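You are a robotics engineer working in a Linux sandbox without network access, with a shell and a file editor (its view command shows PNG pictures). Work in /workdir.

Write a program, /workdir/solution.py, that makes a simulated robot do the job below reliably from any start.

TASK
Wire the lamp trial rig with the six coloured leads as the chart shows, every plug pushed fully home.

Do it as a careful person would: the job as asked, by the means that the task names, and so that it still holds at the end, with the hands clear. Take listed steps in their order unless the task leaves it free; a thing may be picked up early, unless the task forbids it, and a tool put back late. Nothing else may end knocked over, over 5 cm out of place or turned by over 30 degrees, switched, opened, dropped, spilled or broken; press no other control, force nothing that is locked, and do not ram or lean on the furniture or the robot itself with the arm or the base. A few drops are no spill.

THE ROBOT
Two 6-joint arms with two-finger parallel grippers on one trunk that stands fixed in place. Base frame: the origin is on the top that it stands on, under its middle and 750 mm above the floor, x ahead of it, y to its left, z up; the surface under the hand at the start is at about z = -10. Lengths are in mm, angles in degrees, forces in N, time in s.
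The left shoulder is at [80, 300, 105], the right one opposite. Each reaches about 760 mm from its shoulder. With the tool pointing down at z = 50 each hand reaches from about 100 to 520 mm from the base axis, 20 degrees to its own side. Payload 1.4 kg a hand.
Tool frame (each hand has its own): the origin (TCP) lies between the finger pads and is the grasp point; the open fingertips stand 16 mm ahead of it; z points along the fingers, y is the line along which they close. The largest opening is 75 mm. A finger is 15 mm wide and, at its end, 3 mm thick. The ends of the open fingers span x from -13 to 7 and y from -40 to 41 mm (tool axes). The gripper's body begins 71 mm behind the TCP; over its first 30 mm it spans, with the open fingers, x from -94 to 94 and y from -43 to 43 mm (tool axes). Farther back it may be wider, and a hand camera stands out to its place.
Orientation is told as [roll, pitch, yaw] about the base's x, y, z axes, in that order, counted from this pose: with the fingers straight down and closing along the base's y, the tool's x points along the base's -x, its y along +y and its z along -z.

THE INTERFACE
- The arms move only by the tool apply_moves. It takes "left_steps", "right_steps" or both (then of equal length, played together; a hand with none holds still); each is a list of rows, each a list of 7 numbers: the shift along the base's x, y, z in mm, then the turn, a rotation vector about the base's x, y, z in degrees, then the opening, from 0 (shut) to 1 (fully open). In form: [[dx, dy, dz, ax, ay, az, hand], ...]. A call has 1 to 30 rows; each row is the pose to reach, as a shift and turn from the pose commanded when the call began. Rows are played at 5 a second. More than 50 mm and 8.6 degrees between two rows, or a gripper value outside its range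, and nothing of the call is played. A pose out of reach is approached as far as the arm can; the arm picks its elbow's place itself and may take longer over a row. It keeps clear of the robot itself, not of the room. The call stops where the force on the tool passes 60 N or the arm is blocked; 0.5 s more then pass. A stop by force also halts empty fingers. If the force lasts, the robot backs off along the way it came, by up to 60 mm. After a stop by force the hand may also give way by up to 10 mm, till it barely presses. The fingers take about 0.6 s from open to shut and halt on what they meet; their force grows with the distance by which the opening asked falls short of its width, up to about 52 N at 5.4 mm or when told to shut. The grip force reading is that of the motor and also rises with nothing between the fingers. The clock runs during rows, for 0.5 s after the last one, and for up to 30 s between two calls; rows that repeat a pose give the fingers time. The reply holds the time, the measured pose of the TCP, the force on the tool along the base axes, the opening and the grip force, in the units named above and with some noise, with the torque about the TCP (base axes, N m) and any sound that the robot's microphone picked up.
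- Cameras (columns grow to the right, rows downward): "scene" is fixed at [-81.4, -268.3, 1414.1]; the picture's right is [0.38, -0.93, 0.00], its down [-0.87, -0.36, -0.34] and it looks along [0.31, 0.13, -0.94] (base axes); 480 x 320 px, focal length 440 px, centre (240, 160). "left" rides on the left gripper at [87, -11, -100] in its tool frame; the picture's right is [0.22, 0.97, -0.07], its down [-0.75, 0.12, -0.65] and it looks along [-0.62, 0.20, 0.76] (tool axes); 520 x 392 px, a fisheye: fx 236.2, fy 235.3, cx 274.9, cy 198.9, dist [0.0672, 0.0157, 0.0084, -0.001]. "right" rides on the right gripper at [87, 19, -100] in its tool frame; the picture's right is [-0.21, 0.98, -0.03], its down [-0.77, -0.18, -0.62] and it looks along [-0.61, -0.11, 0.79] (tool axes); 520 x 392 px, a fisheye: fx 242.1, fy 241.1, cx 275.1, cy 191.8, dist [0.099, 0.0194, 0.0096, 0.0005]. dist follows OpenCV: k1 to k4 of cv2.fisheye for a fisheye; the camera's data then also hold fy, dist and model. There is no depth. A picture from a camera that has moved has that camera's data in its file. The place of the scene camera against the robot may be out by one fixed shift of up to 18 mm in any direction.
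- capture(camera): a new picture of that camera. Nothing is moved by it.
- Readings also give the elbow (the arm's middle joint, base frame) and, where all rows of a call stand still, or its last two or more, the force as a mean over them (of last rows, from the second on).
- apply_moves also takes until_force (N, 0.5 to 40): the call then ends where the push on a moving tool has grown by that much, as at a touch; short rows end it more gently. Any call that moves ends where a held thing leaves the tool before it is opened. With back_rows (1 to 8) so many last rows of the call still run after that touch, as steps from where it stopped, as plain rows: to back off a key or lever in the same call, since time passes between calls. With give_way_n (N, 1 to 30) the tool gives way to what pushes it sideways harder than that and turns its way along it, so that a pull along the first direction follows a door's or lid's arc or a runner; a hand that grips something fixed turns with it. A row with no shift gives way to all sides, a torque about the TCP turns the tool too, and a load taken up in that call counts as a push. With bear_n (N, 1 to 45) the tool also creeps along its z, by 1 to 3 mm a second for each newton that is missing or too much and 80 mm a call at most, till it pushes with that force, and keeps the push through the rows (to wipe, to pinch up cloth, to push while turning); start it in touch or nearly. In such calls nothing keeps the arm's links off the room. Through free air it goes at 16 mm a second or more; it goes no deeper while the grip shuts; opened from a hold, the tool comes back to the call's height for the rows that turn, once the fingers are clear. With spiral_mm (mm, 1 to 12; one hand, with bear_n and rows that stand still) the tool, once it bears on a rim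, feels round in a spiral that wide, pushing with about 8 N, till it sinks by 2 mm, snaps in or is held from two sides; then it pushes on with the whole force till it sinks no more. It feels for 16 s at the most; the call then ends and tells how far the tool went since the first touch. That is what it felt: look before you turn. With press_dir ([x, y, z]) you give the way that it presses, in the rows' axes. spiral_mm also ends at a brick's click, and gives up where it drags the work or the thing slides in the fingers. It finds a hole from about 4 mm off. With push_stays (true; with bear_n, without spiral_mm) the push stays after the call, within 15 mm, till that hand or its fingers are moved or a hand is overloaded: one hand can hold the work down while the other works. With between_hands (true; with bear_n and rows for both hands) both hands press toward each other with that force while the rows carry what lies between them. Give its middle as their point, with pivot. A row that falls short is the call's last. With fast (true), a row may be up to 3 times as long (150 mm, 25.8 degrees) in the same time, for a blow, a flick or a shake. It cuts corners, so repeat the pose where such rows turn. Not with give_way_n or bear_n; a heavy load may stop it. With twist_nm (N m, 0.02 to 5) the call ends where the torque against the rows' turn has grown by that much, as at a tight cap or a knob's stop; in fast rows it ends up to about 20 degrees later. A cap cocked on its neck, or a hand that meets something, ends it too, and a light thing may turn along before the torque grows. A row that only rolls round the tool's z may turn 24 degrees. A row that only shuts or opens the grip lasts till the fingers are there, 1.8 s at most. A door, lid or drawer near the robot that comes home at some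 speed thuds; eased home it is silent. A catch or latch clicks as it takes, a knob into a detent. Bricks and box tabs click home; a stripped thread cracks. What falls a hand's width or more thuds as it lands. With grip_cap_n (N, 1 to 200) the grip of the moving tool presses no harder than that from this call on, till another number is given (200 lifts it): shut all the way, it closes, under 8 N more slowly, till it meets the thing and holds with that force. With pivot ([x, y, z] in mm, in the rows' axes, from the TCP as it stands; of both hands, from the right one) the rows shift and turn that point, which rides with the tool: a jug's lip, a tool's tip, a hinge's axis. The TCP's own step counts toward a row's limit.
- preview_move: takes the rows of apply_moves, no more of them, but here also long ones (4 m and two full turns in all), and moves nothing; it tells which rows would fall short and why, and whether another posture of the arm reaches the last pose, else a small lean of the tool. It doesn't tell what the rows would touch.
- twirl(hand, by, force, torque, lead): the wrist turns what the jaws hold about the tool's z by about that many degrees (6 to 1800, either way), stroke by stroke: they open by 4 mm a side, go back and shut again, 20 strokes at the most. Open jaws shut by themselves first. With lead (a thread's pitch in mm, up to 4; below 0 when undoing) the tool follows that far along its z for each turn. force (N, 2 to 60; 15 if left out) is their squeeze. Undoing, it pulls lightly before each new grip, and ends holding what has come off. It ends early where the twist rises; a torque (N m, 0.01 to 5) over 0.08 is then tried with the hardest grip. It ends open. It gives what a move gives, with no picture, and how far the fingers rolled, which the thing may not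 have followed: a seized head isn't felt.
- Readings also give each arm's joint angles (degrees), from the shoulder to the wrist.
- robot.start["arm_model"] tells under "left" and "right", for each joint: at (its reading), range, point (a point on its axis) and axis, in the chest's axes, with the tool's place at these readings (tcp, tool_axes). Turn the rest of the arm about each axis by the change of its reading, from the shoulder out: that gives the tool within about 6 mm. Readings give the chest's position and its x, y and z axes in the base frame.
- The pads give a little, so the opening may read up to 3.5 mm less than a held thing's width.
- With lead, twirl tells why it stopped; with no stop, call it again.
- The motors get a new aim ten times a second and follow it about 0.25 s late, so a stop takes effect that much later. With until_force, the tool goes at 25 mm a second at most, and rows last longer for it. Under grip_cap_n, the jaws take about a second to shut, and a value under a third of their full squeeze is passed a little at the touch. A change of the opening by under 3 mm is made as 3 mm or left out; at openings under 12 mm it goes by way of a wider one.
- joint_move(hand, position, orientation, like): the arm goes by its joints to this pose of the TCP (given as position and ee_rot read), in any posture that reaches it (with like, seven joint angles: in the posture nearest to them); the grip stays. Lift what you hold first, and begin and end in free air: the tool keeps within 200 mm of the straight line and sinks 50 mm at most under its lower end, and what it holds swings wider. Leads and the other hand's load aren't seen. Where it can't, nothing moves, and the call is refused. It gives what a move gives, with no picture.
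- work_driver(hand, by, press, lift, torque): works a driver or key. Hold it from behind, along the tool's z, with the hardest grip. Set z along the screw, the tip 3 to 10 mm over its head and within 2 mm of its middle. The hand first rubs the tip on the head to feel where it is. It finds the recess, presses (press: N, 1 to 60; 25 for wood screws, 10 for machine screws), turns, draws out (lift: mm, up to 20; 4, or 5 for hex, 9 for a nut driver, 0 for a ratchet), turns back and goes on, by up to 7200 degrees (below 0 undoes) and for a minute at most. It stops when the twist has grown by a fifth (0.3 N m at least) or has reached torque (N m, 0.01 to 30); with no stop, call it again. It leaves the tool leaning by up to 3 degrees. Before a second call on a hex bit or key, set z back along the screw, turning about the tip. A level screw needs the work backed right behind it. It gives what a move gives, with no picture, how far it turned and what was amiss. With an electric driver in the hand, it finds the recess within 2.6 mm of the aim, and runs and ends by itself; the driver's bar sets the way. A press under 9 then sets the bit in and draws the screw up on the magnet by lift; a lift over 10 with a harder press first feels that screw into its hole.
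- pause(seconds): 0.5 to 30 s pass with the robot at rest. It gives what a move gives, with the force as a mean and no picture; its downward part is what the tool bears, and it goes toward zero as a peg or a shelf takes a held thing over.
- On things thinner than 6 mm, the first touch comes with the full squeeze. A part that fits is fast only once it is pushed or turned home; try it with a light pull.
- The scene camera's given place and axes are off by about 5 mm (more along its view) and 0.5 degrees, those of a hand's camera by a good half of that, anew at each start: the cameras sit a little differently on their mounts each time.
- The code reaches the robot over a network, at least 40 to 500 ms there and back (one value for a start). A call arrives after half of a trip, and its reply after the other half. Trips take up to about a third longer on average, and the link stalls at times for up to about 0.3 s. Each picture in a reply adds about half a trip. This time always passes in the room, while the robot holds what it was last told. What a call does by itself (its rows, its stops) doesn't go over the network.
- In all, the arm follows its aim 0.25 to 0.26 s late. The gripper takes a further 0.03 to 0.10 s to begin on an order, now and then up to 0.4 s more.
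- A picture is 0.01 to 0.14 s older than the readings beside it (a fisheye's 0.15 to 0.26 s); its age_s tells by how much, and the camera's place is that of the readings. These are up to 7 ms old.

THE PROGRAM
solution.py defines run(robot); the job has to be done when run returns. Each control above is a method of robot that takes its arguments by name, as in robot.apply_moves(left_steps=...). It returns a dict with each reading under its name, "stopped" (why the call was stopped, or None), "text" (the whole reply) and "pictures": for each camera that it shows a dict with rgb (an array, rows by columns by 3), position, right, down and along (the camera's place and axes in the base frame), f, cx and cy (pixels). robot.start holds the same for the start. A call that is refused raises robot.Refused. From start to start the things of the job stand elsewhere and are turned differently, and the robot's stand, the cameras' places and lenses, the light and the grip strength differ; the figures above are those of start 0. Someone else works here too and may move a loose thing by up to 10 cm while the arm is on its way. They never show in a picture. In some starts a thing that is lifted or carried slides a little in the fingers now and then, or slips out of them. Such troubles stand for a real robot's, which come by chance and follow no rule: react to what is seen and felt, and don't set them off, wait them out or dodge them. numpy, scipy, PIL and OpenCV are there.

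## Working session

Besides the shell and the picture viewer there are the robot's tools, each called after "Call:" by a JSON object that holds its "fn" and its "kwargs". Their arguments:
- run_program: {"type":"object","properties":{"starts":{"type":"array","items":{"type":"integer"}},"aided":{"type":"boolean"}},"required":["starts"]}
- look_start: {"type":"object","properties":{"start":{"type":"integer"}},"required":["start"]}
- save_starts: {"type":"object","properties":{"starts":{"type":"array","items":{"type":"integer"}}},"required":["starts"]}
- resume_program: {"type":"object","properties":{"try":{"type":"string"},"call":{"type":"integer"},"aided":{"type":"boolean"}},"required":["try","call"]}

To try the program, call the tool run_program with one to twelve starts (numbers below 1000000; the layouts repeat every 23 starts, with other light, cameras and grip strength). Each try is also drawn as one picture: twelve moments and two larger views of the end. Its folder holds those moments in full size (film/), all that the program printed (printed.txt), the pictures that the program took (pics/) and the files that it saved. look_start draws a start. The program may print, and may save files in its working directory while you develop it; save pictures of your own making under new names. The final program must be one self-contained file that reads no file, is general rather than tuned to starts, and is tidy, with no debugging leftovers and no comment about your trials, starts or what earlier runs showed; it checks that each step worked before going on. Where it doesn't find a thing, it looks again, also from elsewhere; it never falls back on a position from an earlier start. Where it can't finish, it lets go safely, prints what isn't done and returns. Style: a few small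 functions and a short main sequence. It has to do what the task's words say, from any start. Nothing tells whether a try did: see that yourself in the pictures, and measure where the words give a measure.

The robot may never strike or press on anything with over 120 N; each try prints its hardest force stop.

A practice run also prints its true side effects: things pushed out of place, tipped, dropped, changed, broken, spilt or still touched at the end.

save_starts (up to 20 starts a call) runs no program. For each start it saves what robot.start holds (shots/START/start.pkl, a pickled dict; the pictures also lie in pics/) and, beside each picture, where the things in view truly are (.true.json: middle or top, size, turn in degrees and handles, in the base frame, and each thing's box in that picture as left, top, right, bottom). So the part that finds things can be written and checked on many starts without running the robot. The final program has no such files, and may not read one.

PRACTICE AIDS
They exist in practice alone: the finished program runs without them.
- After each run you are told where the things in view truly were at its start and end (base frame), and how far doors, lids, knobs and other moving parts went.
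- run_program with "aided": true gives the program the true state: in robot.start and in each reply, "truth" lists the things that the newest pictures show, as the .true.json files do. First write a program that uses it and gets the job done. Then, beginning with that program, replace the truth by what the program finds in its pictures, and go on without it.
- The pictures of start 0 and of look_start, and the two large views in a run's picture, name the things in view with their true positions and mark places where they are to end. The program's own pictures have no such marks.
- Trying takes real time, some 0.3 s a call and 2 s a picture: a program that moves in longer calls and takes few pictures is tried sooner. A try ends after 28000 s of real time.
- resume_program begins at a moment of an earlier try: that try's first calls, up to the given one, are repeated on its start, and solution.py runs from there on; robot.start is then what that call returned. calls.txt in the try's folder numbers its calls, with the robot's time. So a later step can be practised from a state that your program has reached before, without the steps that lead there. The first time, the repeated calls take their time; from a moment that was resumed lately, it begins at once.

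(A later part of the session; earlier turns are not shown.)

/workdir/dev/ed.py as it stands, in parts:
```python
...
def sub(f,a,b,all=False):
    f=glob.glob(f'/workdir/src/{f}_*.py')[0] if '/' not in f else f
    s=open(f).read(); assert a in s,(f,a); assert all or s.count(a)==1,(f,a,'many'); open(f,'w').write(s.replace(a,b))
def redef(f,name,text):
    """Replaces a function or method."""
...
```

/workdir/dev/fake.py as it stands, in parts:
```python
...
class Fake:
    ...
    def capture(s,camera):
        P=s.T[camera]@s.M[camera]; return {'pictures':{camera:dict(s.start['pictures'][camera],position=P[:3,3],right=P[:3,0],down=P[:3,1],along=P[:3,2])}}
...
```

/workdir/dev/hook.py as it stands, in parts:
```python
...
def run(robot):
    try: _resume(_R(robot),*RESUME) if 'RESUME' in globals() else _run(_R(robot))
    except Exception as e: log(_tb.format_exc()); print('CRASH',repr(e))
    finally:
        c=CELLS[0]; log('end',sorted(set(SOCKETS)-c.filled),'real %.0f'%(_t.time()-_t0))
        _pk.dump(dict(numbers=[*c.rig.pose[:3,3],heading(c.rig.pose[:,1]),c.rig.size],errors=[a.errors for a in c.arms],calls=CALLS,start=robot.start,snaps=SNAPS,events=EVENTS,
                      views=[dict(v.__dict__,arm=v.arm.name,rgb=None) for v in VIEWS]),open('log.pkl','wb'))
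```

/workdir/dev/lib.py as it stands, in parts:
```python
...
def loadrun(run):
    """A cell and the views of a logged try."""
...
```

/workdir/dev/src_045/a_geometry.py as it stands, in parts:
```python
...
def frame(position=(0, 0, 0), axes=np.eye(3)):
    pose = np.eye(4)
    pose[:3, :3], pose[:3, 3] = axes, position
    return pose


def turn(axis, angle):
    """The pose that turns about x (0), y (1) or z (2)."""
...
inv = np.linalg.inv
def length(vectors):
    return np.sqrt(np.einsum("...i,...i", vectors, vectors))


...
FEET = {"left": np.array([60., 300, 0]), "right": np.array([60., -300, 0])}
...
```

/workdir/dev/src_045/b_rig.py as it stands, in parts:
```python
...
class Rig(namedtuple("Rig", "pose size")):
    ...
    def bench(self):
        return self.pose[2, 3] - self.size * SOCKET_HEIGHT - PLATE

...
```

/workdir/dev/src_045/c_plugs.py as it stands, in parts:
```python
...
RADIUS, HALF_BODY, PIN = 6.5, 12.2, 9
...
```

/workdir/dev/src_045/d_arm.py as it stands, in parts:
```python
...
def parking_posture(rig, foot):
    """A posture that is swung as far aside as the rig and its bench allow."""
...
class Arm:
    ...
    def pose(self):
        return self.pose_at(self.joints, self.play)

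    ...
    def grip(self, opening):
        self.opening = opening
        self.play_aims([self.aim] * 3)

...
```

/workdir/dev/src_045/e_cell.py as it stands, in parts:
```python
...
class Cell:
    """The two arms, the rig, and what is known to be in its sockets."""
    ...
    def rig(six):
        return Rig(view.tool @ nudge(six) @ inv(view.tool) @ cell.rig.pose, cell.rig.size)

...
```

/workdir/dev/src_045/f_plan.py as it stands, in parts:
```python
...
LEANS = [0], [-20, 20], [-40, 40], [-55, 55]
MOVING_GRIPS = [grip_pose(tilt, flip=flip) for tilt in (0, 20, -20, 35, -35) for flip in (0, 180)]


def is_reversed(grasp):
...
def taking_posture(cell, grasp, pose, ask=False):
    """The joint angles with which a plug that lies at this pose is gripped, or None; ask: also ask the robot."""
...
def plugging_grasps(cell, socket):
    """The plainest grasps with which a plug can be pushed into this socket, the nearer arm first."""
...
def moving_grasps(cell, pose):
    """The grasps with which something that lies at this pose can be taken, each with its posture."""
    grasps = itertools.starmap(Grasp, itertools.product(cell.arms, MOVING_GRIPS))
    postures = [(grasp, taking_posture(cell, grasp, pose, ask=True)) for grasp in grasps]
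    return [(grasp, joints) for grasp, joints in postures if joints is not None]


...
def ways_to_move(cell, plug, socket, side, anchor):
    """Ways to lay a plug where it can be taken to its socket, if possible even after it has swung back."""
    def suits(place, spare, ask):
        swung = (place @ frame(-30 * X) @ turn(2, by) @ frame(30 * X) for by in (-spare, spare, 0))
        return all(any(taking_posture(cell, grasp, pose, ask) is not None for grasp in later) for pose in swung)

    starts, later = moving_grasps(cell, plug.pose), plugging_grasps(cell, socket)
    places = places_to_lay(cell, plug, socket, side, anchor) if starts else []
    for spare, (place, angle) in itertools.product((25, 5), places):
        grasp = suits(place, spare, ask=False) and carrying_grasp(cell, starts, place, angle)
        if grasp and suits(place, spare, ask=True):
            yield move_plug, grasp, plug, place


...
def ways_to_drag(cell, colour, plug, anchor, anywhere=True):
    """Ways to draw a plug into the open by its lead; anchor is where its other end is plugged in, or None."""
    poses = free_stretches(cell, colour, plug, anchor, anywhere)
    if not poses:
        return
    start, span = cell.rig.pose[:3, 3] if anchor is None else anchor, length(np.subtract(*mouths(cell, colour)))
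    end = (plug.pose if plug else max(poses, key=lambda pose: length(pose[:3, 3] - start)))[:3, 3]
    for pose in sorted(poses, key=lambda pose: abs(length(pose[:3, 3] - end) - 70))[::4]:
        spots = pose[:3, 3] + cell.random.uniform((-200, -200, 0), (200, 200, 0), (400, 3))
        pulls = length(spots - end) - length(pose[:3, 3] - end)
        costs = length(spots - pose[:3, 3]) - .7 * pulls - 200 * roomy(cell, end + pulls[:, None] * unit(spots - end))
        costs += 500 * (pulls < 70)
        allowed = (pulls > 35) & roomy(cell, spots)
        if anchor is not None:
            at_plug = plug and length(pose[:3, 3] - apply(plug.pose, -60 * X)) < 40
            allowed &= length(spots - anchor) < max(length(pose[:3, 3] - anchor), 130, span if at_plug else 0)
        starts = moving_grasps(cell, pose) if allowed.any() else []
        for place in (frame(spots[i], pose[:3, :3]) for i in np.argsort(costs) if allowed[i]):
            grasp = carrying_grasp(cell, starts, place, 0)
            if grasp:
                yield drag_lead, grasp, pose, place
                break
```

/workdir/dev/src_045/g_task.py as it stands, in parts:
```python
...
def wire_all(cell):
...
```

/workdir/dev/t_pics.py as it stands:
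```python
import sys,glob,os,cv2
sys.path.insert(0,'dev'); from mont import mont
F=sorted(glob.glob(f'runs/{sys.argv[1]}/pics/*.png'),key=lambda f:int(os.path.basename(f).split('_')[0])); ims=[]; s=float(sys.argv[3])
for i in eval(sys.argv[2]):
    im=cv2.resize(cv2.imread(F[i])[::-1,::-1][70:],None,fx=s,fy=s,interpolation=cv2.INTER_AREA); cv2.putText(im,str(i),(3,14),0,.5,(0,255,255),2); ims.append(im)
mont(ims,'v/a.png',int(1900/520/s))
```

```bash
cd /workdir && cat dev/hook.py; cat dev/t_step.py; cat dev/build.sh; cat dev/lib.py; grep -n "def find_lead" -A28 src/c_plugs.py; grep -n "^OPEN\|^HAND_BALLS" -A8 src/d_arm.py | head -50
```

```text
import pickle as _pk, time as _t, traceback as _tb, copy as _cp, os as _os
np.set_printoptions(precision=1,suppress=True,linewidth=200)
_count_previews=True; VIEWS=[]; CELLS=[]; CALLS=[]; SNAPS={}; EVENTS=[]; _f=open('dev.txt','w'); _t0=_t.time(); _stack=[]
def log(*a): print('%4d %4.0f v%d'%(len(CALLS),max([c[2].get('time_s',0) for c in CALLS[-3:]]+[0]),len(VIEWS)-1),*a,file=_f,flush=True)
_look=Arm.look
def _l(s): v=_look(s); v.call=len(CALLS); v.tip=s.tip; v.why=list(_stack); v.filled=set(getattr(CELLS[0],'filled',())); VIEWS.append(v); return v
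Arm.look=_l
_mt=Cell.may_take
def _m(c,s,*j): r=_mt(c,s,*j); EVENTS.append(('may_take',len(CALLS),len(CALLS),[s.name,s.aim,j[-1]],r)); r or log('refusal'); return r
_mf=Arm.may_follow
def _m2(s,p): r=_mf(s,p); r or log('R'); return r
Arm.may_follow=_m2
Cell.may_take=_m
_ci=Cell.__init__
def _c(s,r): CELLS.append(s); _ci(s,r)
Cell.__init__=_c
def _s(a):
    if isinstance(a,Plug): return '%s%s %.2f'%(a.colour,_s(a.pose),a.score)
    if isinstance(a,Grasp): return '%s(t%.0f,l%d)'%(a.arm.name,np.degrees(np.arctan2(a.grip[0,2],-a.grip[2,2])),a.lean)+('R%d'%a.room if 0<a.room<20 else '')+'F'*int(a.grip[1,1]<0)
    if isinstance(a,Arm): return a.name
    if isinstance(a,(Cell,View)): return ''
    if isinstance(a,np.ndarray): return '(%.0f,%.0f,%.0f|%.0f)'%(*a[:3,3],heading(a[:3,0])) if a.shape==(4,4) else str(a) if a.size<8 else ''
    if isinstance(a,(tuple,list)): return '['+' '.join(filter(None,map(_s,a)))+']'
    return '%.2f'%a if isinstance(a,float) else str(a)
def _plain(a):
    if isinstance(a,Arm): return a.name
    if isinstance(a,(Cell,View,Exception)): return None
    if isinstance(a,(tuple,list)): return [_plain(x) for x in a]
    return None if isinstance(a,np.ndarray) and a.size>1000 else a
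def _state(c):
    d={k:_cp.deepcopy(v) for k,v in c.__dict__.items() if k not in('arms','plugs','views','contrast')}; d['clutter']=d['clutter'].astype(np.float16); d['views']=[(v.arm.name,v.joints,v.marks) for v in c.views]; d['rig']=tuple(c.rig)
    return dict(cell=d,plugs=[tuple(p) for p in c.plugs],arms=[{k:_cp.deepcopy(v) for k,v in a.__dict__.items() if k not in('robot','reply')} for a in c.arms])
def _wrap(n):
    g=globals()[n]
    def f(*a,**k):
        if n=='step' and _t.time()-_t0>7000: raise RuntimeError('dev time limit')
        if n=='step': SNAPS[len(CALLS)]=_state(a[0]); log('== step',_s([a[1],len(a[2])]))
        if n in('plug_in','move_plug','drag_lead'): log('plan',n,_s(a[2]),_s(a[1]),_s(a[3]))
        if n=='press_home': log('plan',n,_s(a[1]),_s(a[2]))
        _stack.append(n); c0=len(CALLS)
        try: r=g(*a,**k)
        except Trouble as e:
            if n=='step': log('TROUBLE',e)
            raise
        finally: _stack.pop()
        EVENTS.append((n,c0,len(CALLS),_plain(a),_plain(r)))
        if n=='take': log(n,a[1].arm.reading('width'),a[1].arm.tip[:3,3])
        elif n=='push_in': log(n,r)
        elif n not in('step','bring_tip','plug_in','move_plug','drag_lead'): log(n,_s(a) if n in('look_at',) else '',_s(r))
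        return r
    globals()[n]=f
for _n in 'step hover take push_in look_at lay plug_in move_plug drag_lead let_go bring_tip check_sockets read_chart press_home'.split():
    if _n in globals(): _wrap(_n)
_br=best_reading; _last=[0]
def best_reading(s):
    r=_br(s)
    if _last[0]!=len(VIEWS): _last[0]=len(VIEWS); log('plain',np.sort(r[1])[:3],r[1].argsort()[:3])
    return r
_ss=see_socket
def see_socket(c,v,n):
    r=_ss(c,v,n); a=v.arm
    if a.tip is not None: log('    F',1.5 if 'bring_tip' in _stack else 0,'tip',tip_from(r,a))
    return r
_sh=see_held
def see_held(v,t):
    r=_sh(v,t); d=inv(t)@r; log('held(%.1f,%.1f,%.0f)'%(*d[1:3,3],np.degrees(d[2,0]))); return r
_tf=tip_from
def tip_from(m,a):
    r=_tf(m,a)
    if _stack[-1] in('bring_tip','push_in'): log('    F',1.5 if _stack[-1]=='bring_tip' else 'p','tip',r)
    return r
class _R:
    def __init__(s,r): s.r=r; s.start=r.start; s.Refused=r.Refused
    def __getattr__(s,n):
        def f(**k):
            r=getattr(s.r,n)(**k)
            if n=='preview_move':
                if _count_previews: CALLS.append((n,{},{'text':r['text']}))
                return r
            CALLS.append((n,k,{a:b for a,b in r.items() if a!='pictures'}))
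            x={a:r[a] for a in set(r)-set(s.start) if 'mean' not in a and 'allow' not in a and 'hardest' not in a and a not in('taken','truth','stops so far')}
            if x or r['stopped']: log('EXTRA',x,r['stopped'])
            return r
        return f
_run=run
def _resume(robot,name,call):
    S=_pk.load(open(f'/workdir/runs/{name}/log.pkl','rb'))['snaps'][call]; c=Cell.__new__(Cell); c.doubt=0; c.stuck=set(globals().get('STUCK',())); c.__dict__.update(S['cell']); c.clutter=c.clutter.astype(float); c.rig=Rig(*c.rig); CELLS.append(c)
    c.plugs=[Plug(*p) for p in S['plugs']]; c.arms=[]
    for d in S['arms']: a=Arm.__new__(Arm); a.__dict__.update(d); a.robot=robot; a.reply=robot.start; c.arms.append(a)
    CALLS.extend([('old',{},{})]*call); c.contrast=0*BENCH_MAP
    c.views=[type('V',(),dict(arm=c.arms[n=='right'],joints=j,marks=m)) for n,j,m in c.views]; wire_all(c)
    for a in c.arms: c.park(a)
def run(robot):
    try: _resume(_R(robot),*RESUME) if 'RESUME' in globals() else _run(_R(robot))
    except Exception as e: log(_tb.format_exc()); print('CRASH',repr(e))
    finally:
        c=CELLS[0]; log('end',sorted(set(SOCKETS)-c.filled),'real %.0f'%(_t.time()-_t0))
        _pk.dump(dict(numbers=[*c.rig.pose[:3,3],heading(c.rig.pose[:,1]),c.rig.size],errors=[a.errors for a in c.arms],calls=CALLS,start=robot.start,snaps=SNAPS,events=EVENTS,
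                      views=[dict(v.__dict__,arm=v.arm.name,rgb=None) for v in VIEWS]),open('log.pkl','wb'))
exec(open('dev/lib.py').read())
# usage: RUN CALL colour  -> the steps that the planner offers with the views taken in that step
run,call,colour=sys.argv[1],int(sys.argv[2]),sys.argv[3]
c,V,C=loadrun(run); S=c.D['snaps'][call]; d=dict(S['cell']); d.pop('views'); c.__dict__.update(d); c.rig=Rig(*c.rig); c.clutter=c.clutter.astype(float); c.plugs=[Plug(*p) for p in S['plugs']]
for a,dd in zip(c.arms,S['arms']): a.__dict__.update(dd)
nxt=min([k for k in c.D['snaps'] if k>call]+[1e9])
for v in V:
    if call<v.call<=nxt and 'look_at' in v.why: c.note_bench(v)
look_at=lambda cell,spot:np.ones(cell.clutter.shape,bool); Cell.may_take=lambda *a:True
def s(a):
    if isinstance(a,Plug): return s(a.pose)
    if isinstance(a,Grasp): return '%s(t%.0f)'%(a.arm.name,np.degrees(np.arctan2(a.grip[0,2],-a.grip[2,2])))
    if isinstance(a,np.ndarray): return '(%.0f,%.0f|%.0f)'%(*a[:2,3],heading(a[:3,0]))+'f'*int(fenced_in(c,a[:3,3]))
    return str(a)
print([s(p) for p in loose_plugs(c,colour)],[s(c.rig.socket(n)) for n in c.chart[colour]]); t=time.time()
for st in itertools.islice(next_steps(c,colour,len(sys.argv)>4),5): print(st[0].__name__,*map(s,st[1:]),'%.0fs'%(time.time()-t))
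#!/bin/sh
cd /workdir; cat src/*.py "$@" > solution.py; python3 -m py_compile solution.py; rm -rf __pycache__; wc -l solution.py; date
import os; os.environ['OPENBLAS_NUM_THREADS']='1'
import sys,glob,pickle,json,time; sys.path.insert(0,'/workdir/dev')
for _f in sorted(glob.glob('/workdir/src/*.py')): exec(compile(open(_f).read(),_f,'exec'))
from mont import mont
from cam import load,truth
np.set_printoptions(precision=2,suppress=True,linewidth=170)
def calviews(f):
    x,D=pickle.load(open(f,'rb')); S=[]
    for d in D: v=View.__new__(View); v.__dict__.update(d); S.append(v)
    return x,S
def loadrun(run):
    """A cell and the views of a logged try."""
    D=pickle.load(open(f'/workdir/runs/{run}/log.pkl','rb')); g=globals(); old=g['look_for_rig']; g['look_for_rig']=lambda *v:rig_at(*D['numbers'])
    c=Cell(type('R',(),dict(start=D['start'] if 'scene' in D['start'].get('pictures',{}) else load(0)))); g['look_for_rig']=old; c.margin=15; c.doubt=0
    for a,e in zip(c.arms,D['errors']): a.errors=e
    V=[]
    for d in D['views']: v=View.__new__(View); v.__dict__.update(d); v.arm=c.arms[d['arm']=='right']; V.append(v)
    F=[f for f in sorted(glob.glob(f'/workdir/runs/{run}/pics/*.png'),key=lambda f:int(os.path.basename(f).split('_')[0])) if 'scene' not in f][-len(V):]
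    for v,f in zip(V,F):
        v.file=f; assert v.arm.name in os.path.basename(f)
        if v.rgb is None: v.rgb=cv2.imread(f)[...,::-1].copy()
    c.D=D
    return c,V,D['calls']
def show(V,idx,out='/workdir/v/a.png',cols=4,s=1.,crop=None,draw=None):
    ims=[]
    for i in idx:
        im=(255*(V[i].rgb[...,::-1]/255.)**.75).astype(np.uint8); im=cv2.resize(im,None,fx=s,fy=s,interpolation=cv2.INTER_CUBIC)
        if draw:
            for p,col in draw(V[i]):
                for q in V[i].pixels(p).reshape(-1,2): cv2.circle(im,tuple(((q+.5)*s).astype(int)),1,col,-1)
        if crop:
            x,y=(V[i].pixels(apply(V[i].tool,(0,0,15)))*s).astype(int); w,h=int(crop[0]*s/2),int(crop[1]*s/2); im=im[y-h:y+h,x-w:x+w]
        im=im[::-1,::-1].copy(); cv2.putText(im,str(i),(3,14),0,.5,(0,255,255),1); ims.append(im)
    mont(ims,out,cols)
149:def find_lead(contrast, colour):
150-    """Poses, at the map's height, along the stretches of a lead that lie free."""
151-    strengths = {name: cv2.GaussianBlur(strength_of(name, contrast), (0, 0), .8) for name in LEAD_TINTS}
152-    image, anything = strengths[colour] / length(LEAD_TINTS[colour]), np.max([*strengths.values()], 0) > .3
153-    spots, headings = BENCH_MAP[image > .25][::3], range(0, 180, 15)
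154-    patch = grid(range(-16, 17, 4), [0, -8, 8, -11, 11, -14, 14], [0])[:, :, 0]
155-    strips = spots[:, None, None, None] + [apply(turn(2, angle), patch) for angle in headings]
156-    values, alone = on_map(image, strips), on_map(anything, strips[..., 1:, :]).sum((-1, -2)) < 3
157-    scores = (values[..., 0] - values[..., 1:3].max(-1)).min(-1) * alone
158-    poses = [frame(spots[i]) @ turn(2, headings[j]) for i, j in enumerate(scores.argmax(1)) if scores[i, j] > .2
159-             and max(strengths, key=lambda name: on_map(strengths[name], strips[i, j, :, 0]).sum()) == colour]
160-    if len(poses) < 4:
161-        return []
162-    groups = fclusterdata([pose[:3, 3] for pose in poses], 60, "distance")
163-    return np.array(poses)[groups == np.bincount(groups).argmax()]
164-
165-
166-def find_plugs(view, plane, seen):
167-    """The plugs that lie on the bench, and a map of contrasts to the bare bench."""
168-    image, flat = tints(view.rgb), cv2.medianBlur(view.sample(view.rgb, plane), 3)
169-    around = cv2.blur(flat * (1. * seen[..., None]), (45, 45)) / (cv2.blur(1. * seen, (45, 45))[..., None] + 1e-6)
170-    flat[~seen] = around[~seen]
171-    bench = tints(cv2.medianBlur(flat, 41))
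172-    contrast = (tints(flat) - bench) * seen[..., None]
173-    plugs = []
174-    for i, j in blobs(contrast):
175-        colour = tints(np.median(flat[max(i - 2, 0):i + 3, max(j - 2, 0):j + 3], (0, 1)))
176-        pose, _ = fit_lying_plug(view, image, colour, bench[i, j], frame(plane[i, j]))
177-        colour, shadow = plug_and_ground(view, image, pose)
8:OPEN = 27  # opening of the fingers around a plug
9-# Spread of: joint zeros, camera mount, foot pose, sag per metre of lever, play.
10-ERROR_SPREAD = np.array([[2, 2, 2, 2, 2, 2], [3, 3, 3, .3, .3, .3], [3, 3, 3, 1, 1, .1],
11-                         [.1, 1, 1, 5, 5, 5], [.2, .05, .05, .1, .1, .1]])
12-
13-
14-class Trouble(Exception):
15-    """A step did not work out."""
16-
```

```bash
cd /workdir && ls runs/045_start7010 | head; grep -n capture runs/045_start7010/calls.txt | sed -n '88,106p' | cut -c1-150; wc -l runs/045_start7010/calls.txt; tail -2 runs/045_start7010/calls.txt | cut -c1-200
```

```text
calls.txt
film
film.png
pics
printed.txt
solution.py
549:549 846.5 s capture
553:553 851.9 s capture
568:568 865.6 s capture
572:572 870.2 s capture
594:594 892.4 s capture
606:606 899.1 s capture
610:610 903.5 s capture
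616:616 909.4 s capture
631:631 922.3 s capture
635:635 926.8 s capture
639:639 932.1 s capture
654:654 945.7 s capture
658:658 950.3 s capture
675:675 961.5 s capture
680:680 969.3 s capture
683:683 972.3 s capture
685:685 976.0 s capture
695:695 993.7 s capture
712:712 1012.2 s capture
1735 runs/045_start7010/calls.txt
1734 2142.4 s preview_move
1735 2146.2 s apply_moves
```

```bash
cd /workdir && ls runs | grep -E "^04[34]" | tr '\n' ' '; grep -n "HAND_BALLS" -B1 -A6 src/*.py | sed -n 1,30p | cut -c1-170; sed -n 1,60p src/b_rig.py; python3 dev/t_pics.py 045_start7010 '[91,94,95,96,97,121]' 1.15
```

```text
043_start6000 043_start6004 043_start6011 043_start6022 043_start6023 043_start6027 043_start6045 043_start6046 043_start6050 043_start6069 043_start6073 043_start6092 044_start6022 src/a_geometry.py-169-
src/a_geometry.py:170:HAND_BALLS = hand_balls()
src/a_geometry.py-171-LINK_RADII = [40, 36, 36, 36, 36, 44] + [40] * 6 + [30, 42]
src/a_geometry.py-172-
src/a_geometry.py-173-
src/a_geometry.py-174-def arm_balls(foot, joints):
src/a_geometry.py-175-    """Balls that outline upper arm, forearm, the wrist's motor and the hand, in that order."""
src/a_geometry.py-176-    shoulder, elbow, pitch, wrist, tool = foot @ links(joints)
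src/a_geometry.py-177-    centres = [np.linspace(shoulder[:3, 3], elbow[:3, 3], 6), np.linspace(apply(elbow, (60, 0, 60)), pitch[:3, 3], 6),
src/a_geometry.py:178:               apply(wrist, [(-45, 0, 42), (0, 0, 66)]), apply(tool, HAND_BALLS[:, :3])]
src/a_geometry.py:179:    return np.c_[np.vstack(centres), np.r_[LINK_RADII, HAND_BALLS[:, 3]]]
src/a_geometry.py-180-
src/a_geometry.py-181-
src/a_geometry.py-182-def own_gap(balls):
src/a_geometry.py-183-    """Between the hand and its own upper arm."""
src/a_geometry.py-184-    return ball_gap(balls[len(LINK_RADII):], balls[:6])
src/a_geometry.py-185-
--
src/g_task.py-197-    for tip in (seen @ turn(1, slant) for slant in (0, 2, -2, 4, -4, 6, -6, 8, -8)):
src/g_task.py:198:        at_home = apply(mouth @ frame(PIN * X) @ inv(tip), HAND_BALLS[:, :3])
src/g_task.py:199:        clear = min(box_distance(cell.rig.boxes(), at_home) - HAND_BALLS[:, 3]) > 2
src/g_task.py-200-        if holds_plug(arm) and clear and cell.fits(arm, mouth @ inv(tip), gap=-10, floor=20) is not None:
src/g_task.py-201-            return tip
src/g_task.py-202-    raise Askew("the plug slipped in the fingers")
src/g_task.py-203-
src/g_task.py-204-
src/g_task.py-205-def plug_in(cell, grasp, plug, socket):
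# ---------------------------------------------------------------- the rig

# The rig's axes: to the right along its front, into the sockets, up; from the middle of the sockets' row.
MODULES = {  # middle, width, depth, top, colour
    "SUPPLY": (-374.6, 85, 85, 77, (55, 95, 150)), "SURGE": (-264.7, 85, 60, 45, (180, 165, 45)),
    "DUSK": (-166.5, 63, 60, 45, (115, 120, 130)), "DRIVER": (-1.4, 214, 70, 45, (185, 185, 190)),
    "WARM": (190.8, 67, 85, 45, (185, 185, 185)), "COOL": (282.8, 67, 85, 45, (185, 185, 185)),
    "AMBER": (374.8, 67, 85, 45, (185, 185, 185))}
SOCKETS = {"SUPPLY OUT": 0, "SURGE IN": -20, "SURGE OUT": 20, "DUSK OUT": 0,  # left to right; from the module's middle
           "DRIVER IN": -84, "DRIVER DIM": -44, "DRIVER 1": 2, "DRIVER 2": 42, "DRIVER 3": 82,
           "WARM IN": 0, "COOL IN": 0, "AMBER IN": 0}
WORD_SIZES = {"OUT": (30.5, 10.5), "IN": (15.5, 13), "DIM": (29.5, 12.5), "1": (5.5, 13.5),
              "2": (9, 12), "3": (8.5, 11.5), "SUPPLY": (53, 10), "SURGE": (53, 10.5),
              "DUSK": (49.5, 12.5), "DRIVER": (53, 10), "WARM": (53, 12.5), "COOL": (52.5, 13),
              "AMBER": (53, 10.5)}
SOCKET_HEIGHT, PLATE = 35, 6.5
BOARD = frame(111 * Y) @ turn(0, -19)  # that bears the chart
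CHART_ROWS = np.linspace(285, 80, 6)  # up the board
FINE = 0.5  # mm per pixel of a flattened view of the rig's front


def lettering(text, size, font=cv2.FONT_HERSHEY_SIMPLEX):
    canvas = np.zeros((120, 100 * len(text)), np.uint8)
    cv2.putText(canvas, text, (15, 90), font, 3, 255, 12)
    x, y, w, h = cv2.boundingRect(canvas)
    return cv2.resize(canvas[y:y + h, x:x + w] if w else canvas, size, interpolation=cv2.INTER_AREA) / 255


def as_seen(look):
    return cv2.GaussianBlur(np.pad(look, 5).astype(np.float32), (0, 0), 1.8)


def word_image(word):
    return lettering(word, [round(side / FINE) for side in WORD_SIZES[word]])


def front_marks():
    """Of each hole and word on the rig's front: its module's middle, its place from there, its look."""
    steps = np.arange(-4.5, 4.6, FINE)
    hole = -1. * (length(grid(steps, steps)) < 3.3)
    marks = [(module, (0, 0, 34.5), word_image(module)) for module in MODULES]
    for name, across in SOCKETS.items():
        module, word = name.split()
        marks += [(module, (across - 1.3 * (word == "1"), 0, 16.1), word_image(word))]
    marks = [(module, place, look if module == "SUPPLY" else -look) for module, place, look in marks]
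    marks += [(name.split()[0], (across, 0, 0), hole) for name, across in SOCKETS.items()]
    return [(MODULES[module][0] * X, np.array(place), as_seen(look)) for module, place, look in marks]


MARKS = front_marks()


class Rig(namedtuple("Rig", "pose size")):
    """size: how large the modules are against their listed measures."""

    def points(self, middles, places):
        return apply(self.pose, middles + self.size * np.asarray(places))

    def socket(self, name):
        """The mouth of a socket, with the axes of a plug that points into it."""
```

View /workdir/v/a.png

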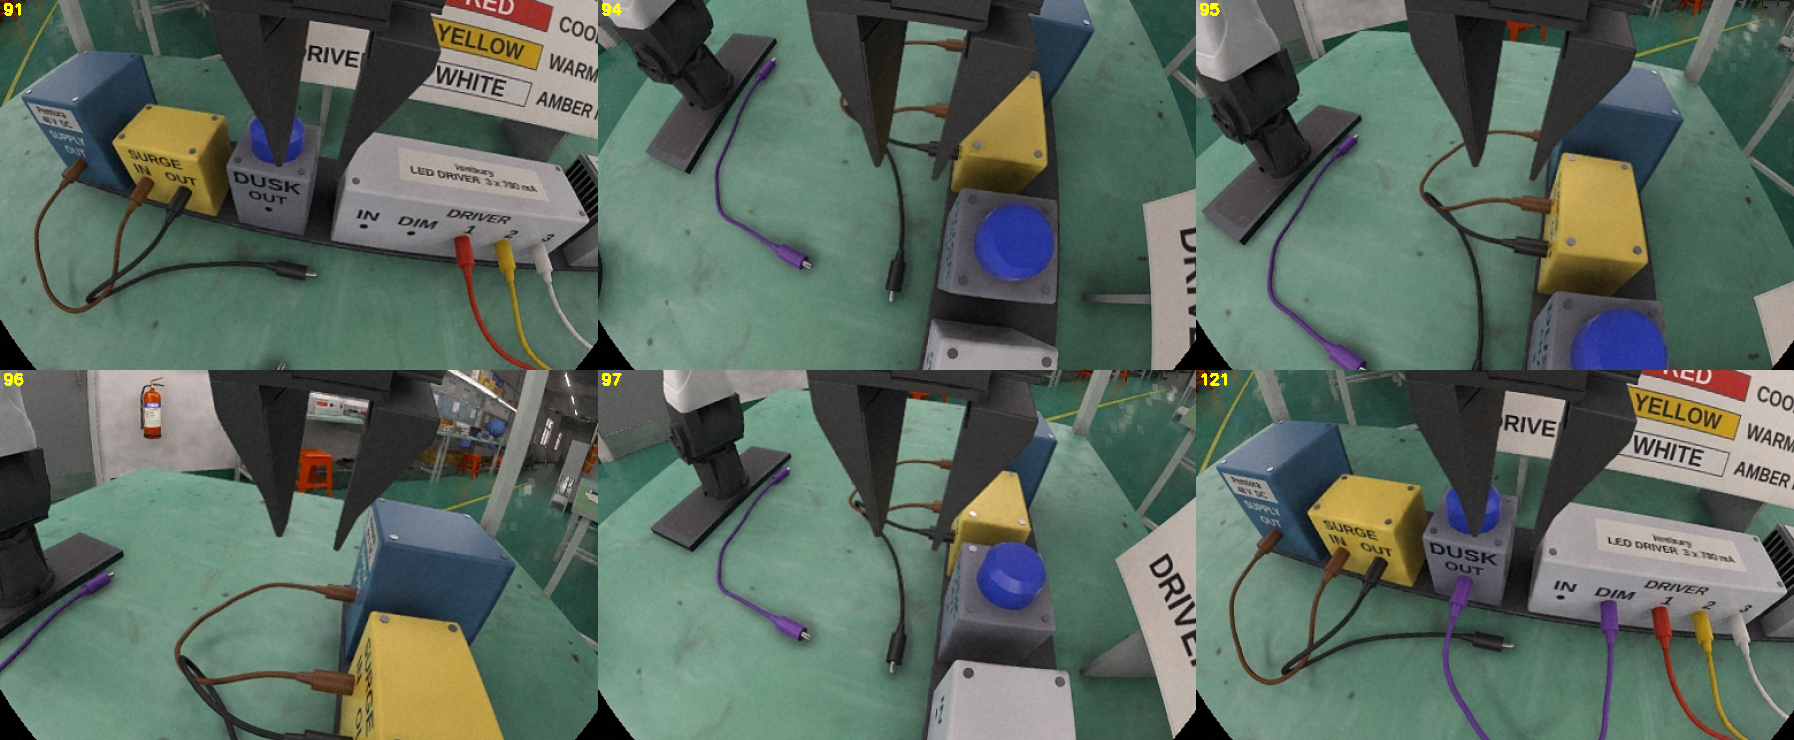

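```bash
cd /workdir && sed -n 150,170p src/a_geometry.py; sed -n 60,85p src/b_rig.py; cat > dev/t_near.py <<'E'
exec(open('dev/lib.py').read())
c,V,C=loadrun('043_start6022'); Cell.may_take=lambda *a:True
for a in c.arms: a.parked=parking_posture(c.rig,FEET[a.name])
for x in (-374,-260,-166,-60,190):
  out=[]
  for name,ex in [('plain',frame())]+[('yaw%d'%y,turn(2,y)) for y in (25,40,55)]+[('lean%d'%y,turn(0,y)) for y in (10,20)]:
    for d in range(12,90,3):
        p=c.rig.pose@frame((x,-d,0)); p[2,3]=c.rig.bench()+RADIUS
        if moving_grasps(c,p@ex) or moving_grasps(c,p@inv(ex)): break
    out.append('%s %d'%(name,d))
  print(x,*out,sep=' | ')
E
python3 dev/t_near.py
```

```text
                       math.asin(np.clip(hand[1, 0], -1, 1)), math.atan2(-hand[1, 2], hand[1, 1])])


def levers(joints, point):
    """How a point of the tool moves with each joint, in mm per radian."""
    shoulder, elbow, pitch, wrist, tool = links(joints)
    axes = [Z, shoulder[:3, 1], elbow[:3, 1], pitch[:3, 1], wrist[:3, 2], tool[:3, 2]]
    pivots = np.array([np.eye(4), shoulder, elbow, pitch, wrist, wrist])[:, :3, 3]
    return np.cross(axes, apply(tool, point) - pivots)


def hand_balls():
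    """Balls (x, y, z, radius) that outline the fingers, the gripper's body and the camera."""
    balls = [(-44, 0, -130, 40), (-44, 0, -166, 42), (87, 12, -103, 22), (87, -12, -103, 22), (45, 0, -105, 20)]
    for z, front, side in ((11, -3, 14), (-8, -20, 20), (-29, -38, 28), (-44, -56, 36), (-60, -92, 30)):
        balls += [(x, y, z, 3) for x in (4, front) for y in (-side, side)]
    balls += [(-44 + 44 * x, 38 * y, z, 6) for x, y, _ in level(np.arange(0, 360, 30)) for z in (-77, -100)]
    return np.array(balls)


HAND_BALLS = hand_balls()
        """The mouth of a socket, with the axes of a plug that points into it."""
        return self.pose @ frame((MODULES[name.split()[0]][0] + self.size * SOCKETS[name]) * X) @ turn(2, 90)

    def bench(self):
        return self.pose[2, 3] - self.size * SOCKET_HEIGHT - PLATE

    def on_bench(self, points, inside=0):
        return np.all(abs(apply(inv(self.pose), points)[..., :2] - (0, -130)) < np.subtract((690, 330), inside), -1)

    def boxes(self):
        """The modules, the dusk sensor, the plate under them, the chart behind and the bench's two posts."""
        parts = [(middle, (-width / 2, 0, -50), (width / 2, depth, top))
                 for middle, width, depth, top, _ in MODULES.values()]
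        parts += [(MODULES["DUSK"][0], (-18, 10, 0), (18, 50, 67)), (0, (-440, -10, -50), (440, 95, -SOCKET_HEIGHT))]
        boxes = [box(self.pose @ frame(middle * X), *self.size * np.array(corners)) for middle, *corners in parts]
        boxes += [box(self.pose @ BOARD, (-215, -3, -50), (245, 40, 440))]
        return boxes + [box(self.pose @ frame(across * X), (-42, 280, -50), (42, 365, 1000)) for across in (-708, 732)]


def rig_at(x, y, z, yaw, size):
    return Rig(frame((x, y, z)) @ turn(2, yaw - 90), size)


def tints(rgb):
    """Brightness and two hues, on a scale on which a change of the light is only a shift."""
    mix = np.array([[.2, .2, .2], [1, 1, -2], [-2, 2, 0]], np.float32)
-374 | plain 45 | yaw25 33 | yaw40 30 | yaw55 30 | lean10 33 | lean20 24
-260 | plain 45 | yaw25 36 | yaw40 30 | yaw55 27 | lean10 33 | lean20 24
-166 | plain 45 | yaw25 42 | yaw40 30 | yaw55 24 | lean10 33 | lean20 24
-60 | plain 45 | yaw25 30 | yaw40 30 | yaw55 27 | lean10 33 | lean20 24
190 | plain 42 | yaw25 30 | yaw40 30 | yaw55 30 | lean10 33 | lean20 30
```

```bash
cd /workdir && for r in runs/0{38,39,40,41,42,43,44,45}_*; do a=$(grep -c "plan drag_lead" $r/dev.txt 2>/dev/null); b=$(grep -c "lead was not gripped" $r/printed.txt); c=$(grep -c "can be found" $r/printed.txt); [ "$a$b$c" != "000" -a "$a$b$c" != "00" ] && echo "$(basename $r) drags=$a missed=$b nofind=$c $(tail -1 $r/printed.txt | cut -c1-60)"; done; ls runs | cut -c1-3 | uniq -c | tail -9 | tr '\n' ' '
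```

```text
038_start2301 drags=4 missed=0 nofind=1 All twelve plugs are home.
038_start2324 drags=7 missed=0 nofind=6 All twelve plugs are home.
038_start2343 drags=1 missed=0 nofind=0 All twelve plugs are home.
039_start2308 drags=3 missed=0 nofind=0 CRASH TypeError("unsupported operand type(s) for -: 'NoneTyp
039_start2314 drags=1 missed=0 nofind=0 All twelve plugs are home.
040_start5000 drags=1 missed=0 nofind=0 All twelve plugs are home.
040_start5002 drags=1 missed=0 nofind=0 All twelve plugs are home.
040_start5005 drags=3 missed=0 nofind=0 All twelve plugs are home.
040_start5006 drags=2 missed=0 nofind=0 All twelve plugs are home.
040_start5008 drags=1 missed=0 nofind=0 All twelve plugs are home.
040_start5009 drags=3 missed=2 nofind=0 All twelve plugs are home.
040_start5011 drags=1 missed=0 nofind=15 Not done: no plug is home in SUPPLY OUT.
041_start5015 drags=9 missed=0 nofind=0 All twelve plugs are home.
041_start5022 drags=2 missed=0 nofind=0 All twelve plugs are home.
041_start5034 drags=10 missed=2 nofind=53 Not done: no plug is home in DRIVER 3, SURGE IN.
041_start5038 drags=6 missed=0 nofind=0 All twelve plugs are home.
041_start5057 drags=2 missed=0 nofind=0 All twelve plugs are home.
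041_start5061 drags=11 missed=2 nofind=0 All twelve plugs are home.
041_start5080 drags=1 missed=0 nofind=0 All twelve plugs are home.
043_start6000 drags=3 missed=0 nofind=1 All twelve plugs are home.
043_start6004 drags=8 missed=1 nofind=0 All twelve plugs are home.
043_start6011 drags=1 missed=0 nofind=0 All twelve plugs are home.
043_start6022 drags=4 missed=2 nofind=27 Not done: no plug is home in COOL IN.
043_start6023 drags=1 missed=0 nofind=0 All twelve plugs are home.
043_start6027 drags=5 missed=0 nofind=0 All twelve plugs are home.
043_start6045 drags=3 missed=0 nofind=0 All twelve plugs are home.
043_start6046 drags=1 missed=0 nofind=0 All twelve plugs are home.
043_start6050 drags=6 missed=0 nofind=0 All twelve plugs are home.
043_start6069 drags=1 missed=0 nofind=0 All twelve plugs are home.
043_start6073 drags=14 missed=3 nofind=7 CRASH RuntimeError('dev time limit')
043_start6092 drags=4 missed=1 nofind=0 All twelve plugs are home.
044_start6022 drags=2 missed=0 nofind=0 
045_start7010 drags= missed=6 nofind=24 Not done: no plug is home in DRIVER IN.
      6 037      12 038       4 039      12 040       8 041       1 042      12 043       1 044      12 045 
```

```bash
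cd /workdir && python3 - <<'E'
import sys; sys.path.insert(0,'dev')
from ed import *
if 'TAKING_LEANS' not in open('src/f_plan.py').read():
    sub('f','''for flip in (0, 180)]
''','''for flip in (0, 180)]
TAKING_LEANS = 0, 12, 22  # a hand that leans away gets nearer to the rig
''')
    redef('f','moving_grasps','''def moving_grasps(cell, pose, lean):
    """The grasps with which something that lies at this pose can be taken, each with its posture."""
    grips = [turn(0, angle) @ grip for grip in MOVING_GRIPS for angle in {lean, -lean}]
    grasps = itertools.starmap(Grasp, itertools.product(cell.arms, grips))
    postures = [(grasp, taking_posture(cell, grasp, pose, ask=True)) for grasp in grasps]
    return [(grasp, joints) for grasp, joints in postures if joints is not None]
''')
    sub('f','''    starts, later = moving_grasps(cell, plug.pose), plugging_grasps(cell, socket)
''','''    later = plugging_grasps(cell, socket)
    starts = next(filter(None, (moving_grasps(cell, plug.pose, lean) for lean in TAKING_LEANS)), [])
''')
    sub('f','''    for pose in sorted(poses, key=lambda pose: abs(length(pose[:3, 3] - end) - 70))[::4]:
''','''    poses.sort(key=lambda pose: abs(length(pose[:3, 3] - end) - 70))
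    for lean, pose in itertools.product(TAKING_LEANS[:2], poses[::4]):
''')
    sub('f','moving_grasps(cell, pose) if','moving_grasps(cell, pose, lean) if')
h=open('dev/hook.py').read()
if 'FILLED' not in h:
    h=h.replace("_run=run\n","_run=run\n_wa=wire_all\ndef wire_all(c): c.filled|=set(globals().get('FILLED',())); _wa(c)\n")
    h=h.replace("+'F'*int(a.grip[1,1]<0)","+'F'*int(a.grip[1,1]<0)+('L%.0f'%np.degrees(np.arcsin(a.grip[2,1])) if abs(a.grip[2,1])>.01 else '')")
    open('dev/hook.py','w').write(h)
E
cat > /tmp/r.py <<'E'
FILLED=['SUPPLY OUT','SURGE IN','SURGE OUT','DRIVER 1','DRIVER 2','DRIVER 3','WARM IN','COOL IN','AMBER IN']
E
sed -n '555,569p' runs/045_start7010/calls.txt | tr '\n' ';'; dev/build.sh /tmp/r.py dev/hook.py
```

```text
555 853.4 s preview_move;556 853.7 s preview_move;557 854.0 s preview_move;558 858.0 s apply_moves;559 858.6 s preview_move;560 858.9 s preview_move;561 859.2 s preview_move;562 859.8 s preview_move;563 860.1 s preview_move;564 860.4 s preview_move;565 860.7 s preview_move;566 861.0 s preview_move;567 865.3 s apply_moves;568 865.6 s capture;569 867.0 s preview_move;1675 solution.py
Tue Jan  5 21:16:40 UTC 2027
```

Call:
{"fn": "resume_program", "kwargs": {"try": "045_start7010", "call": 567}}

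```text
start 7010: the program crashed; ended at 865 s after 0 calls; force stops 0; side effects: none; picture: runs/046_start7010/film.png
truly, at the start (base frame, mm): brown rig lead middle [300.0, 245.0, -5.0]; brown lead plug middle [306.0, 387.0, -2.0], turned 165.0 degrees; brown lead plug middle [321.0, 105.0, -2.0], turned 18.0 degrees; black rig lead middle [261.0, 318.0, -5.0]; black lead plug middle [166.0, 437.0, -2.0], turned 50.0 degrees; black lead plug middle [342.0, 186.0, -1.0], turned -132.0 degrees; purple rig lead middle [159.0, 220.0, -6.0]; purple lead plug middle [269.0, 157.0, -2.0], turned 89.0 degrees; red rig lead middle [207.0, -225.0, -5.0]; red lead plug middle [216.0, -27.0, -2.0], turned 11.0 degrees; red lead plug middle [245.0, -404.0, -2.0], turned -129.0 degrees; yellow rig lead middle [397.0, -192.0, -6.0]; yellow lead plug middle [369.0, -39.0, -2.0], turned 38.0 degrees; yellow lead plug middle [421.0, -346.0, -2.0], turned 31.0 degrees; white rig lead middle [196.0, -168.0, -6.0]; white lead plug middle [129.0, 21.0, -2.0], turned 20.0 degrees
truly, at the end (base frame, mm): brown rig lead middle [289.0, 348.0, 22.0]; brown lead plug middle [359.0, 410.0, 34.0], turned 91.0 degrees; brown lead plug middle [368.0, 320.0, 34.0], turned 103.0 degrees; black rig lead middle [316.0, 273.0, 11.0]; black lead plug middle [372.0, 280.0, 34.0], turned -84.0 degrees; black lead plug middle [362.0, 173.0, -2.0], turned 7.0 degrees; purple rig lead middle [159.0, 220.0, -6.0]; purple lead plug middle [269.0, 157.0, -2.0], turned 89.0 degrees; red rig lead middle [335.0, -113.0, 19.0]; red lead plug middle [431.0, -244.0, 34.0], turned -86.0 degrees; yellow rig lead middle [337.0, -90.0, 17.0]; yellow lead plug middle [404.0, -4.0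, 34.0], turned -77.0 degrees; white rig lead middle [350.0, -202.0, 23.0]
CRASH KeyError('left')
Traceback (most recent call last):
  File "solution.py", line 1673, in run
    c=CELLS[0]; log('end',sorted(set(SOCKETS)-c.filled),'real %.0f'%(_t.time()-_t0))
                                              ^^^^^^^^
AttributeError: 'Cell' object has no attribute 'filled'
```

```bash
cd /workdir && tail -12 runs/046_start7010/dev.txt; sed -n 17,75p src/d_arm.py
```

```text
    cell = Cell(robot)
  File "solution.py", line 1589, in _c
    def _c(s,r): CELLS.append(s); _ci(s,r)
                                  ~~~^^^^^
  File "solution.py", line 826, in __init__
    self.arms = [Arm(robot, name) for name in FEET]
                 ~~~^^^^^^^^^^^^^
  File "solution.py", line 630, in __init__
    self.mount = inv(self.read_pose()) @ View(robot.start["pictures"][name]).pose
                                              ~~~~~~~~~~~~~~~~~~~~~~~^^^^^^
KeyError: 'left'


def loads(joints):
    """The lever of the hand's weight on each joint, in metres."""
    return levers(joints, HAND_WEIGHT_AT)[:, 2] / 1000


def friction(joints):
    """How far each joint comes to rest short of its aim."""
    return (.25, .1, .4, .7, .7, .55) + abs(loads(joints)) * (0, 2.4, 1.4, 0, 0, 0)


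def rows_needed(path, shift, angle):
    """For each step of a path of joint angles, if the tool goes by this shift or angle in a row."""
    tools = np.array([links(joints)[-1] for joints in path])
    steps = inv(tools[:-1]) @ tools[1:]
    turns = np.degrees(Rotation.from_matrix(steps[:, :3, :3]).magnitude())
    bends = abs(np.diff(path, axis=0)).max(1)
    return np.max([length(steps[:, :3, 3]) / shift, turns / angle, bends / (1.5 * angle)], 0)


def parking_posture(rig, foot):
    """A posture that is swung as far aside as the rig and its bench allow."""
    for yaw, *bends in [(80, 10, 88, 77)] + [(yaw, -25, 125, 65) for yaw in (60, 40, 20)]:
        sweep = [np.array([share * yaw * np.sign(foot[1]), *bends, 0, 0]) for share in np.linspace(.5, 1, 6)]
        balls = np.vstack([arm_balls(frame(foot), joints) for joints in sweep])
        if min(box_distance(rig.boxes(), balls[:, :3]) - balls[:, 3]) > 45:
            break
    return sweep[-1]


class Arm:
    """Joint angles are those of the motors; poses are where the tool truly is."""

    def __init__(self, robot, name):
        self.robot, self.name, self.reply = robot, name, robot.start
        self.errors = np.zeros_like(ERROR_SPREAD)
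        self.mount = inv(self.read_pose()) @ View(robot.start["pictures"][name]).pose
        self.joints = self.aim = joints_for(frame(-FEET[name]) @ self.read_pose())
        self.play = np.zeros(6)
        self.opening = OPEN
        self.aim_is_known = False
        self.heard = ""
        self.tip = None  # pose of the held plug's tip in the tool's axes
        self.taken_at = None  # pose of the tool when it took what it holds
        self.parked = self.joints
        self.barred = []  # postures at which the arm was held up

    def call(self, control, **arguments):
        try:
            return getattr(self.robot, control)(**arguments)
        except self.robot.Refused as refusal:
            raise Trouble(f"{control} was refused: {refusal}") from refusal

    def reading(self, key):
        return np.array(self.reply[f"{self.name}_{key}"])

    def read_pose(self):
        return nudge([*self.reading("position"), *self.reading("ee_rot")]) @ turn(1, 180)
```

```bash
cd /workdir && python3 - <<'E'
h=open('dev/hook.py').read()
if "if 'FILLED' in globals()" not in h:
    h=h.replace("def run(robot):\n","def run(robot):\n    if 'FILLED' in globals(): robot.start['pictures']={n:robot.capture(camera=n)['pictures'][n] for n in ('scene','left','right')}\n")
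    open('dev/hook.py','w').write(h)
E
dev/build.sh /tmp/r.py dev/hook.py
```

```text
1676 solution.py
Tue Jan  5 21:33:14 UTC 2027
```

Call:
{"fn": "resume_program", "kwargs": {"try": "045_start7010", "call": 567}}

```text
start 7010: the program ran to its end; ended at 3048 s after 1562 calls; force stops 0; side effects: none; picture: runs/047_start7010/film.png
truly, at the start (base frame, mm): brown rig lead middle [300.0, 245.0, -5.0]; brown lead plug middle [306.0, 387.0, -2.0], turned 165.0 degrees; brown lead plug middle [321.0, 105.0, -2.0], turned 18.0 degrees; black rig lead middle [261.0, 318.0, -5.0]; black lead plug middle [166.0, 437.0, -2.0], turned 50.0 degrees; black lead plug middle [342.0, 186.0, -1.0], turned -132.0 degrees; purple rig lead middle [159.0, 220.0, -6.0]; purple lead plug middle [269.0, 157.0, -2.0], turned 89.0 degrees; red rig lead middle [207.0, -225.0, -5.0]; red lead plug middle [216.0, -27.0, -2.0], turned 11.0 degrees; red lead plug middle [245.0, -404.0, -2.0], turned -129.0 degrees; yellow rig lead middle [397.0, -192.0, -6.0]; yellow lead plug middle [369.0, -39.0, -2.0], turned 38.0 degrees; yellow lead plug middle [421.0, -346.0, -2.0], turned 31.0 degrees; white rig lead middle [196.0, -168.0, -6.0]; white lead plug middle [129.0, 21.0, -2.0], turned 20.0 degrees
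truly, at the end (base frame, mm): brown rig lead middle [314.0, 320.0, 25.0]; brown lead plug middle [358.0, 409.0, 34.0], turned 96.0 degrees; brown lead plug middle [368.0, 320.0, 34.0], turned 108.0 degrees; black rig lead middle [337.0, 194.0, 17.0]; black lead plug middle [372.0, 279.0, 34.0], turned -83.0 degrees; black lead plug middle [390.0, 123.0, 34.0], turned 96.0 degrees; purple rig lead middle [318.0, 124.0, 17.0]; purple lead plug middle [393.0, 83.0, 34.0], turned -81.0 degrees; purple lead plug middle [381.0, 203.0, 34.0], turned -86.0 degrees; red rig lead middle [335.0, -113.0, 19.0]; red lead plug middle [400.0, 37.0, 34.0], turned -83.0 degrees; red lead plug middle [431.0, -244.0, 34.0], turned -86.0 degrees; yellow rig lead middle [337.0, -90.0, 17.0]; yellow lead plug middle [404.0, -4.0, 34.0], turned -77.0 degrees; yellow lead plug middle [421.0, -152.0, 34.0], turned -87.0 degrees; white rig lead middle [350.0, -202.0, 23.0]
black lead: the black plug is not where it was seen
black lead: the black plug is not where it was seen
black lead: the plug didn't go into DRIVER IN
black lead: the black plug is not where it was seen
black lead: the black plug is not where it was seen
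purple lead: the purple plug is not where it was seen
All twelve plugs are home.
```

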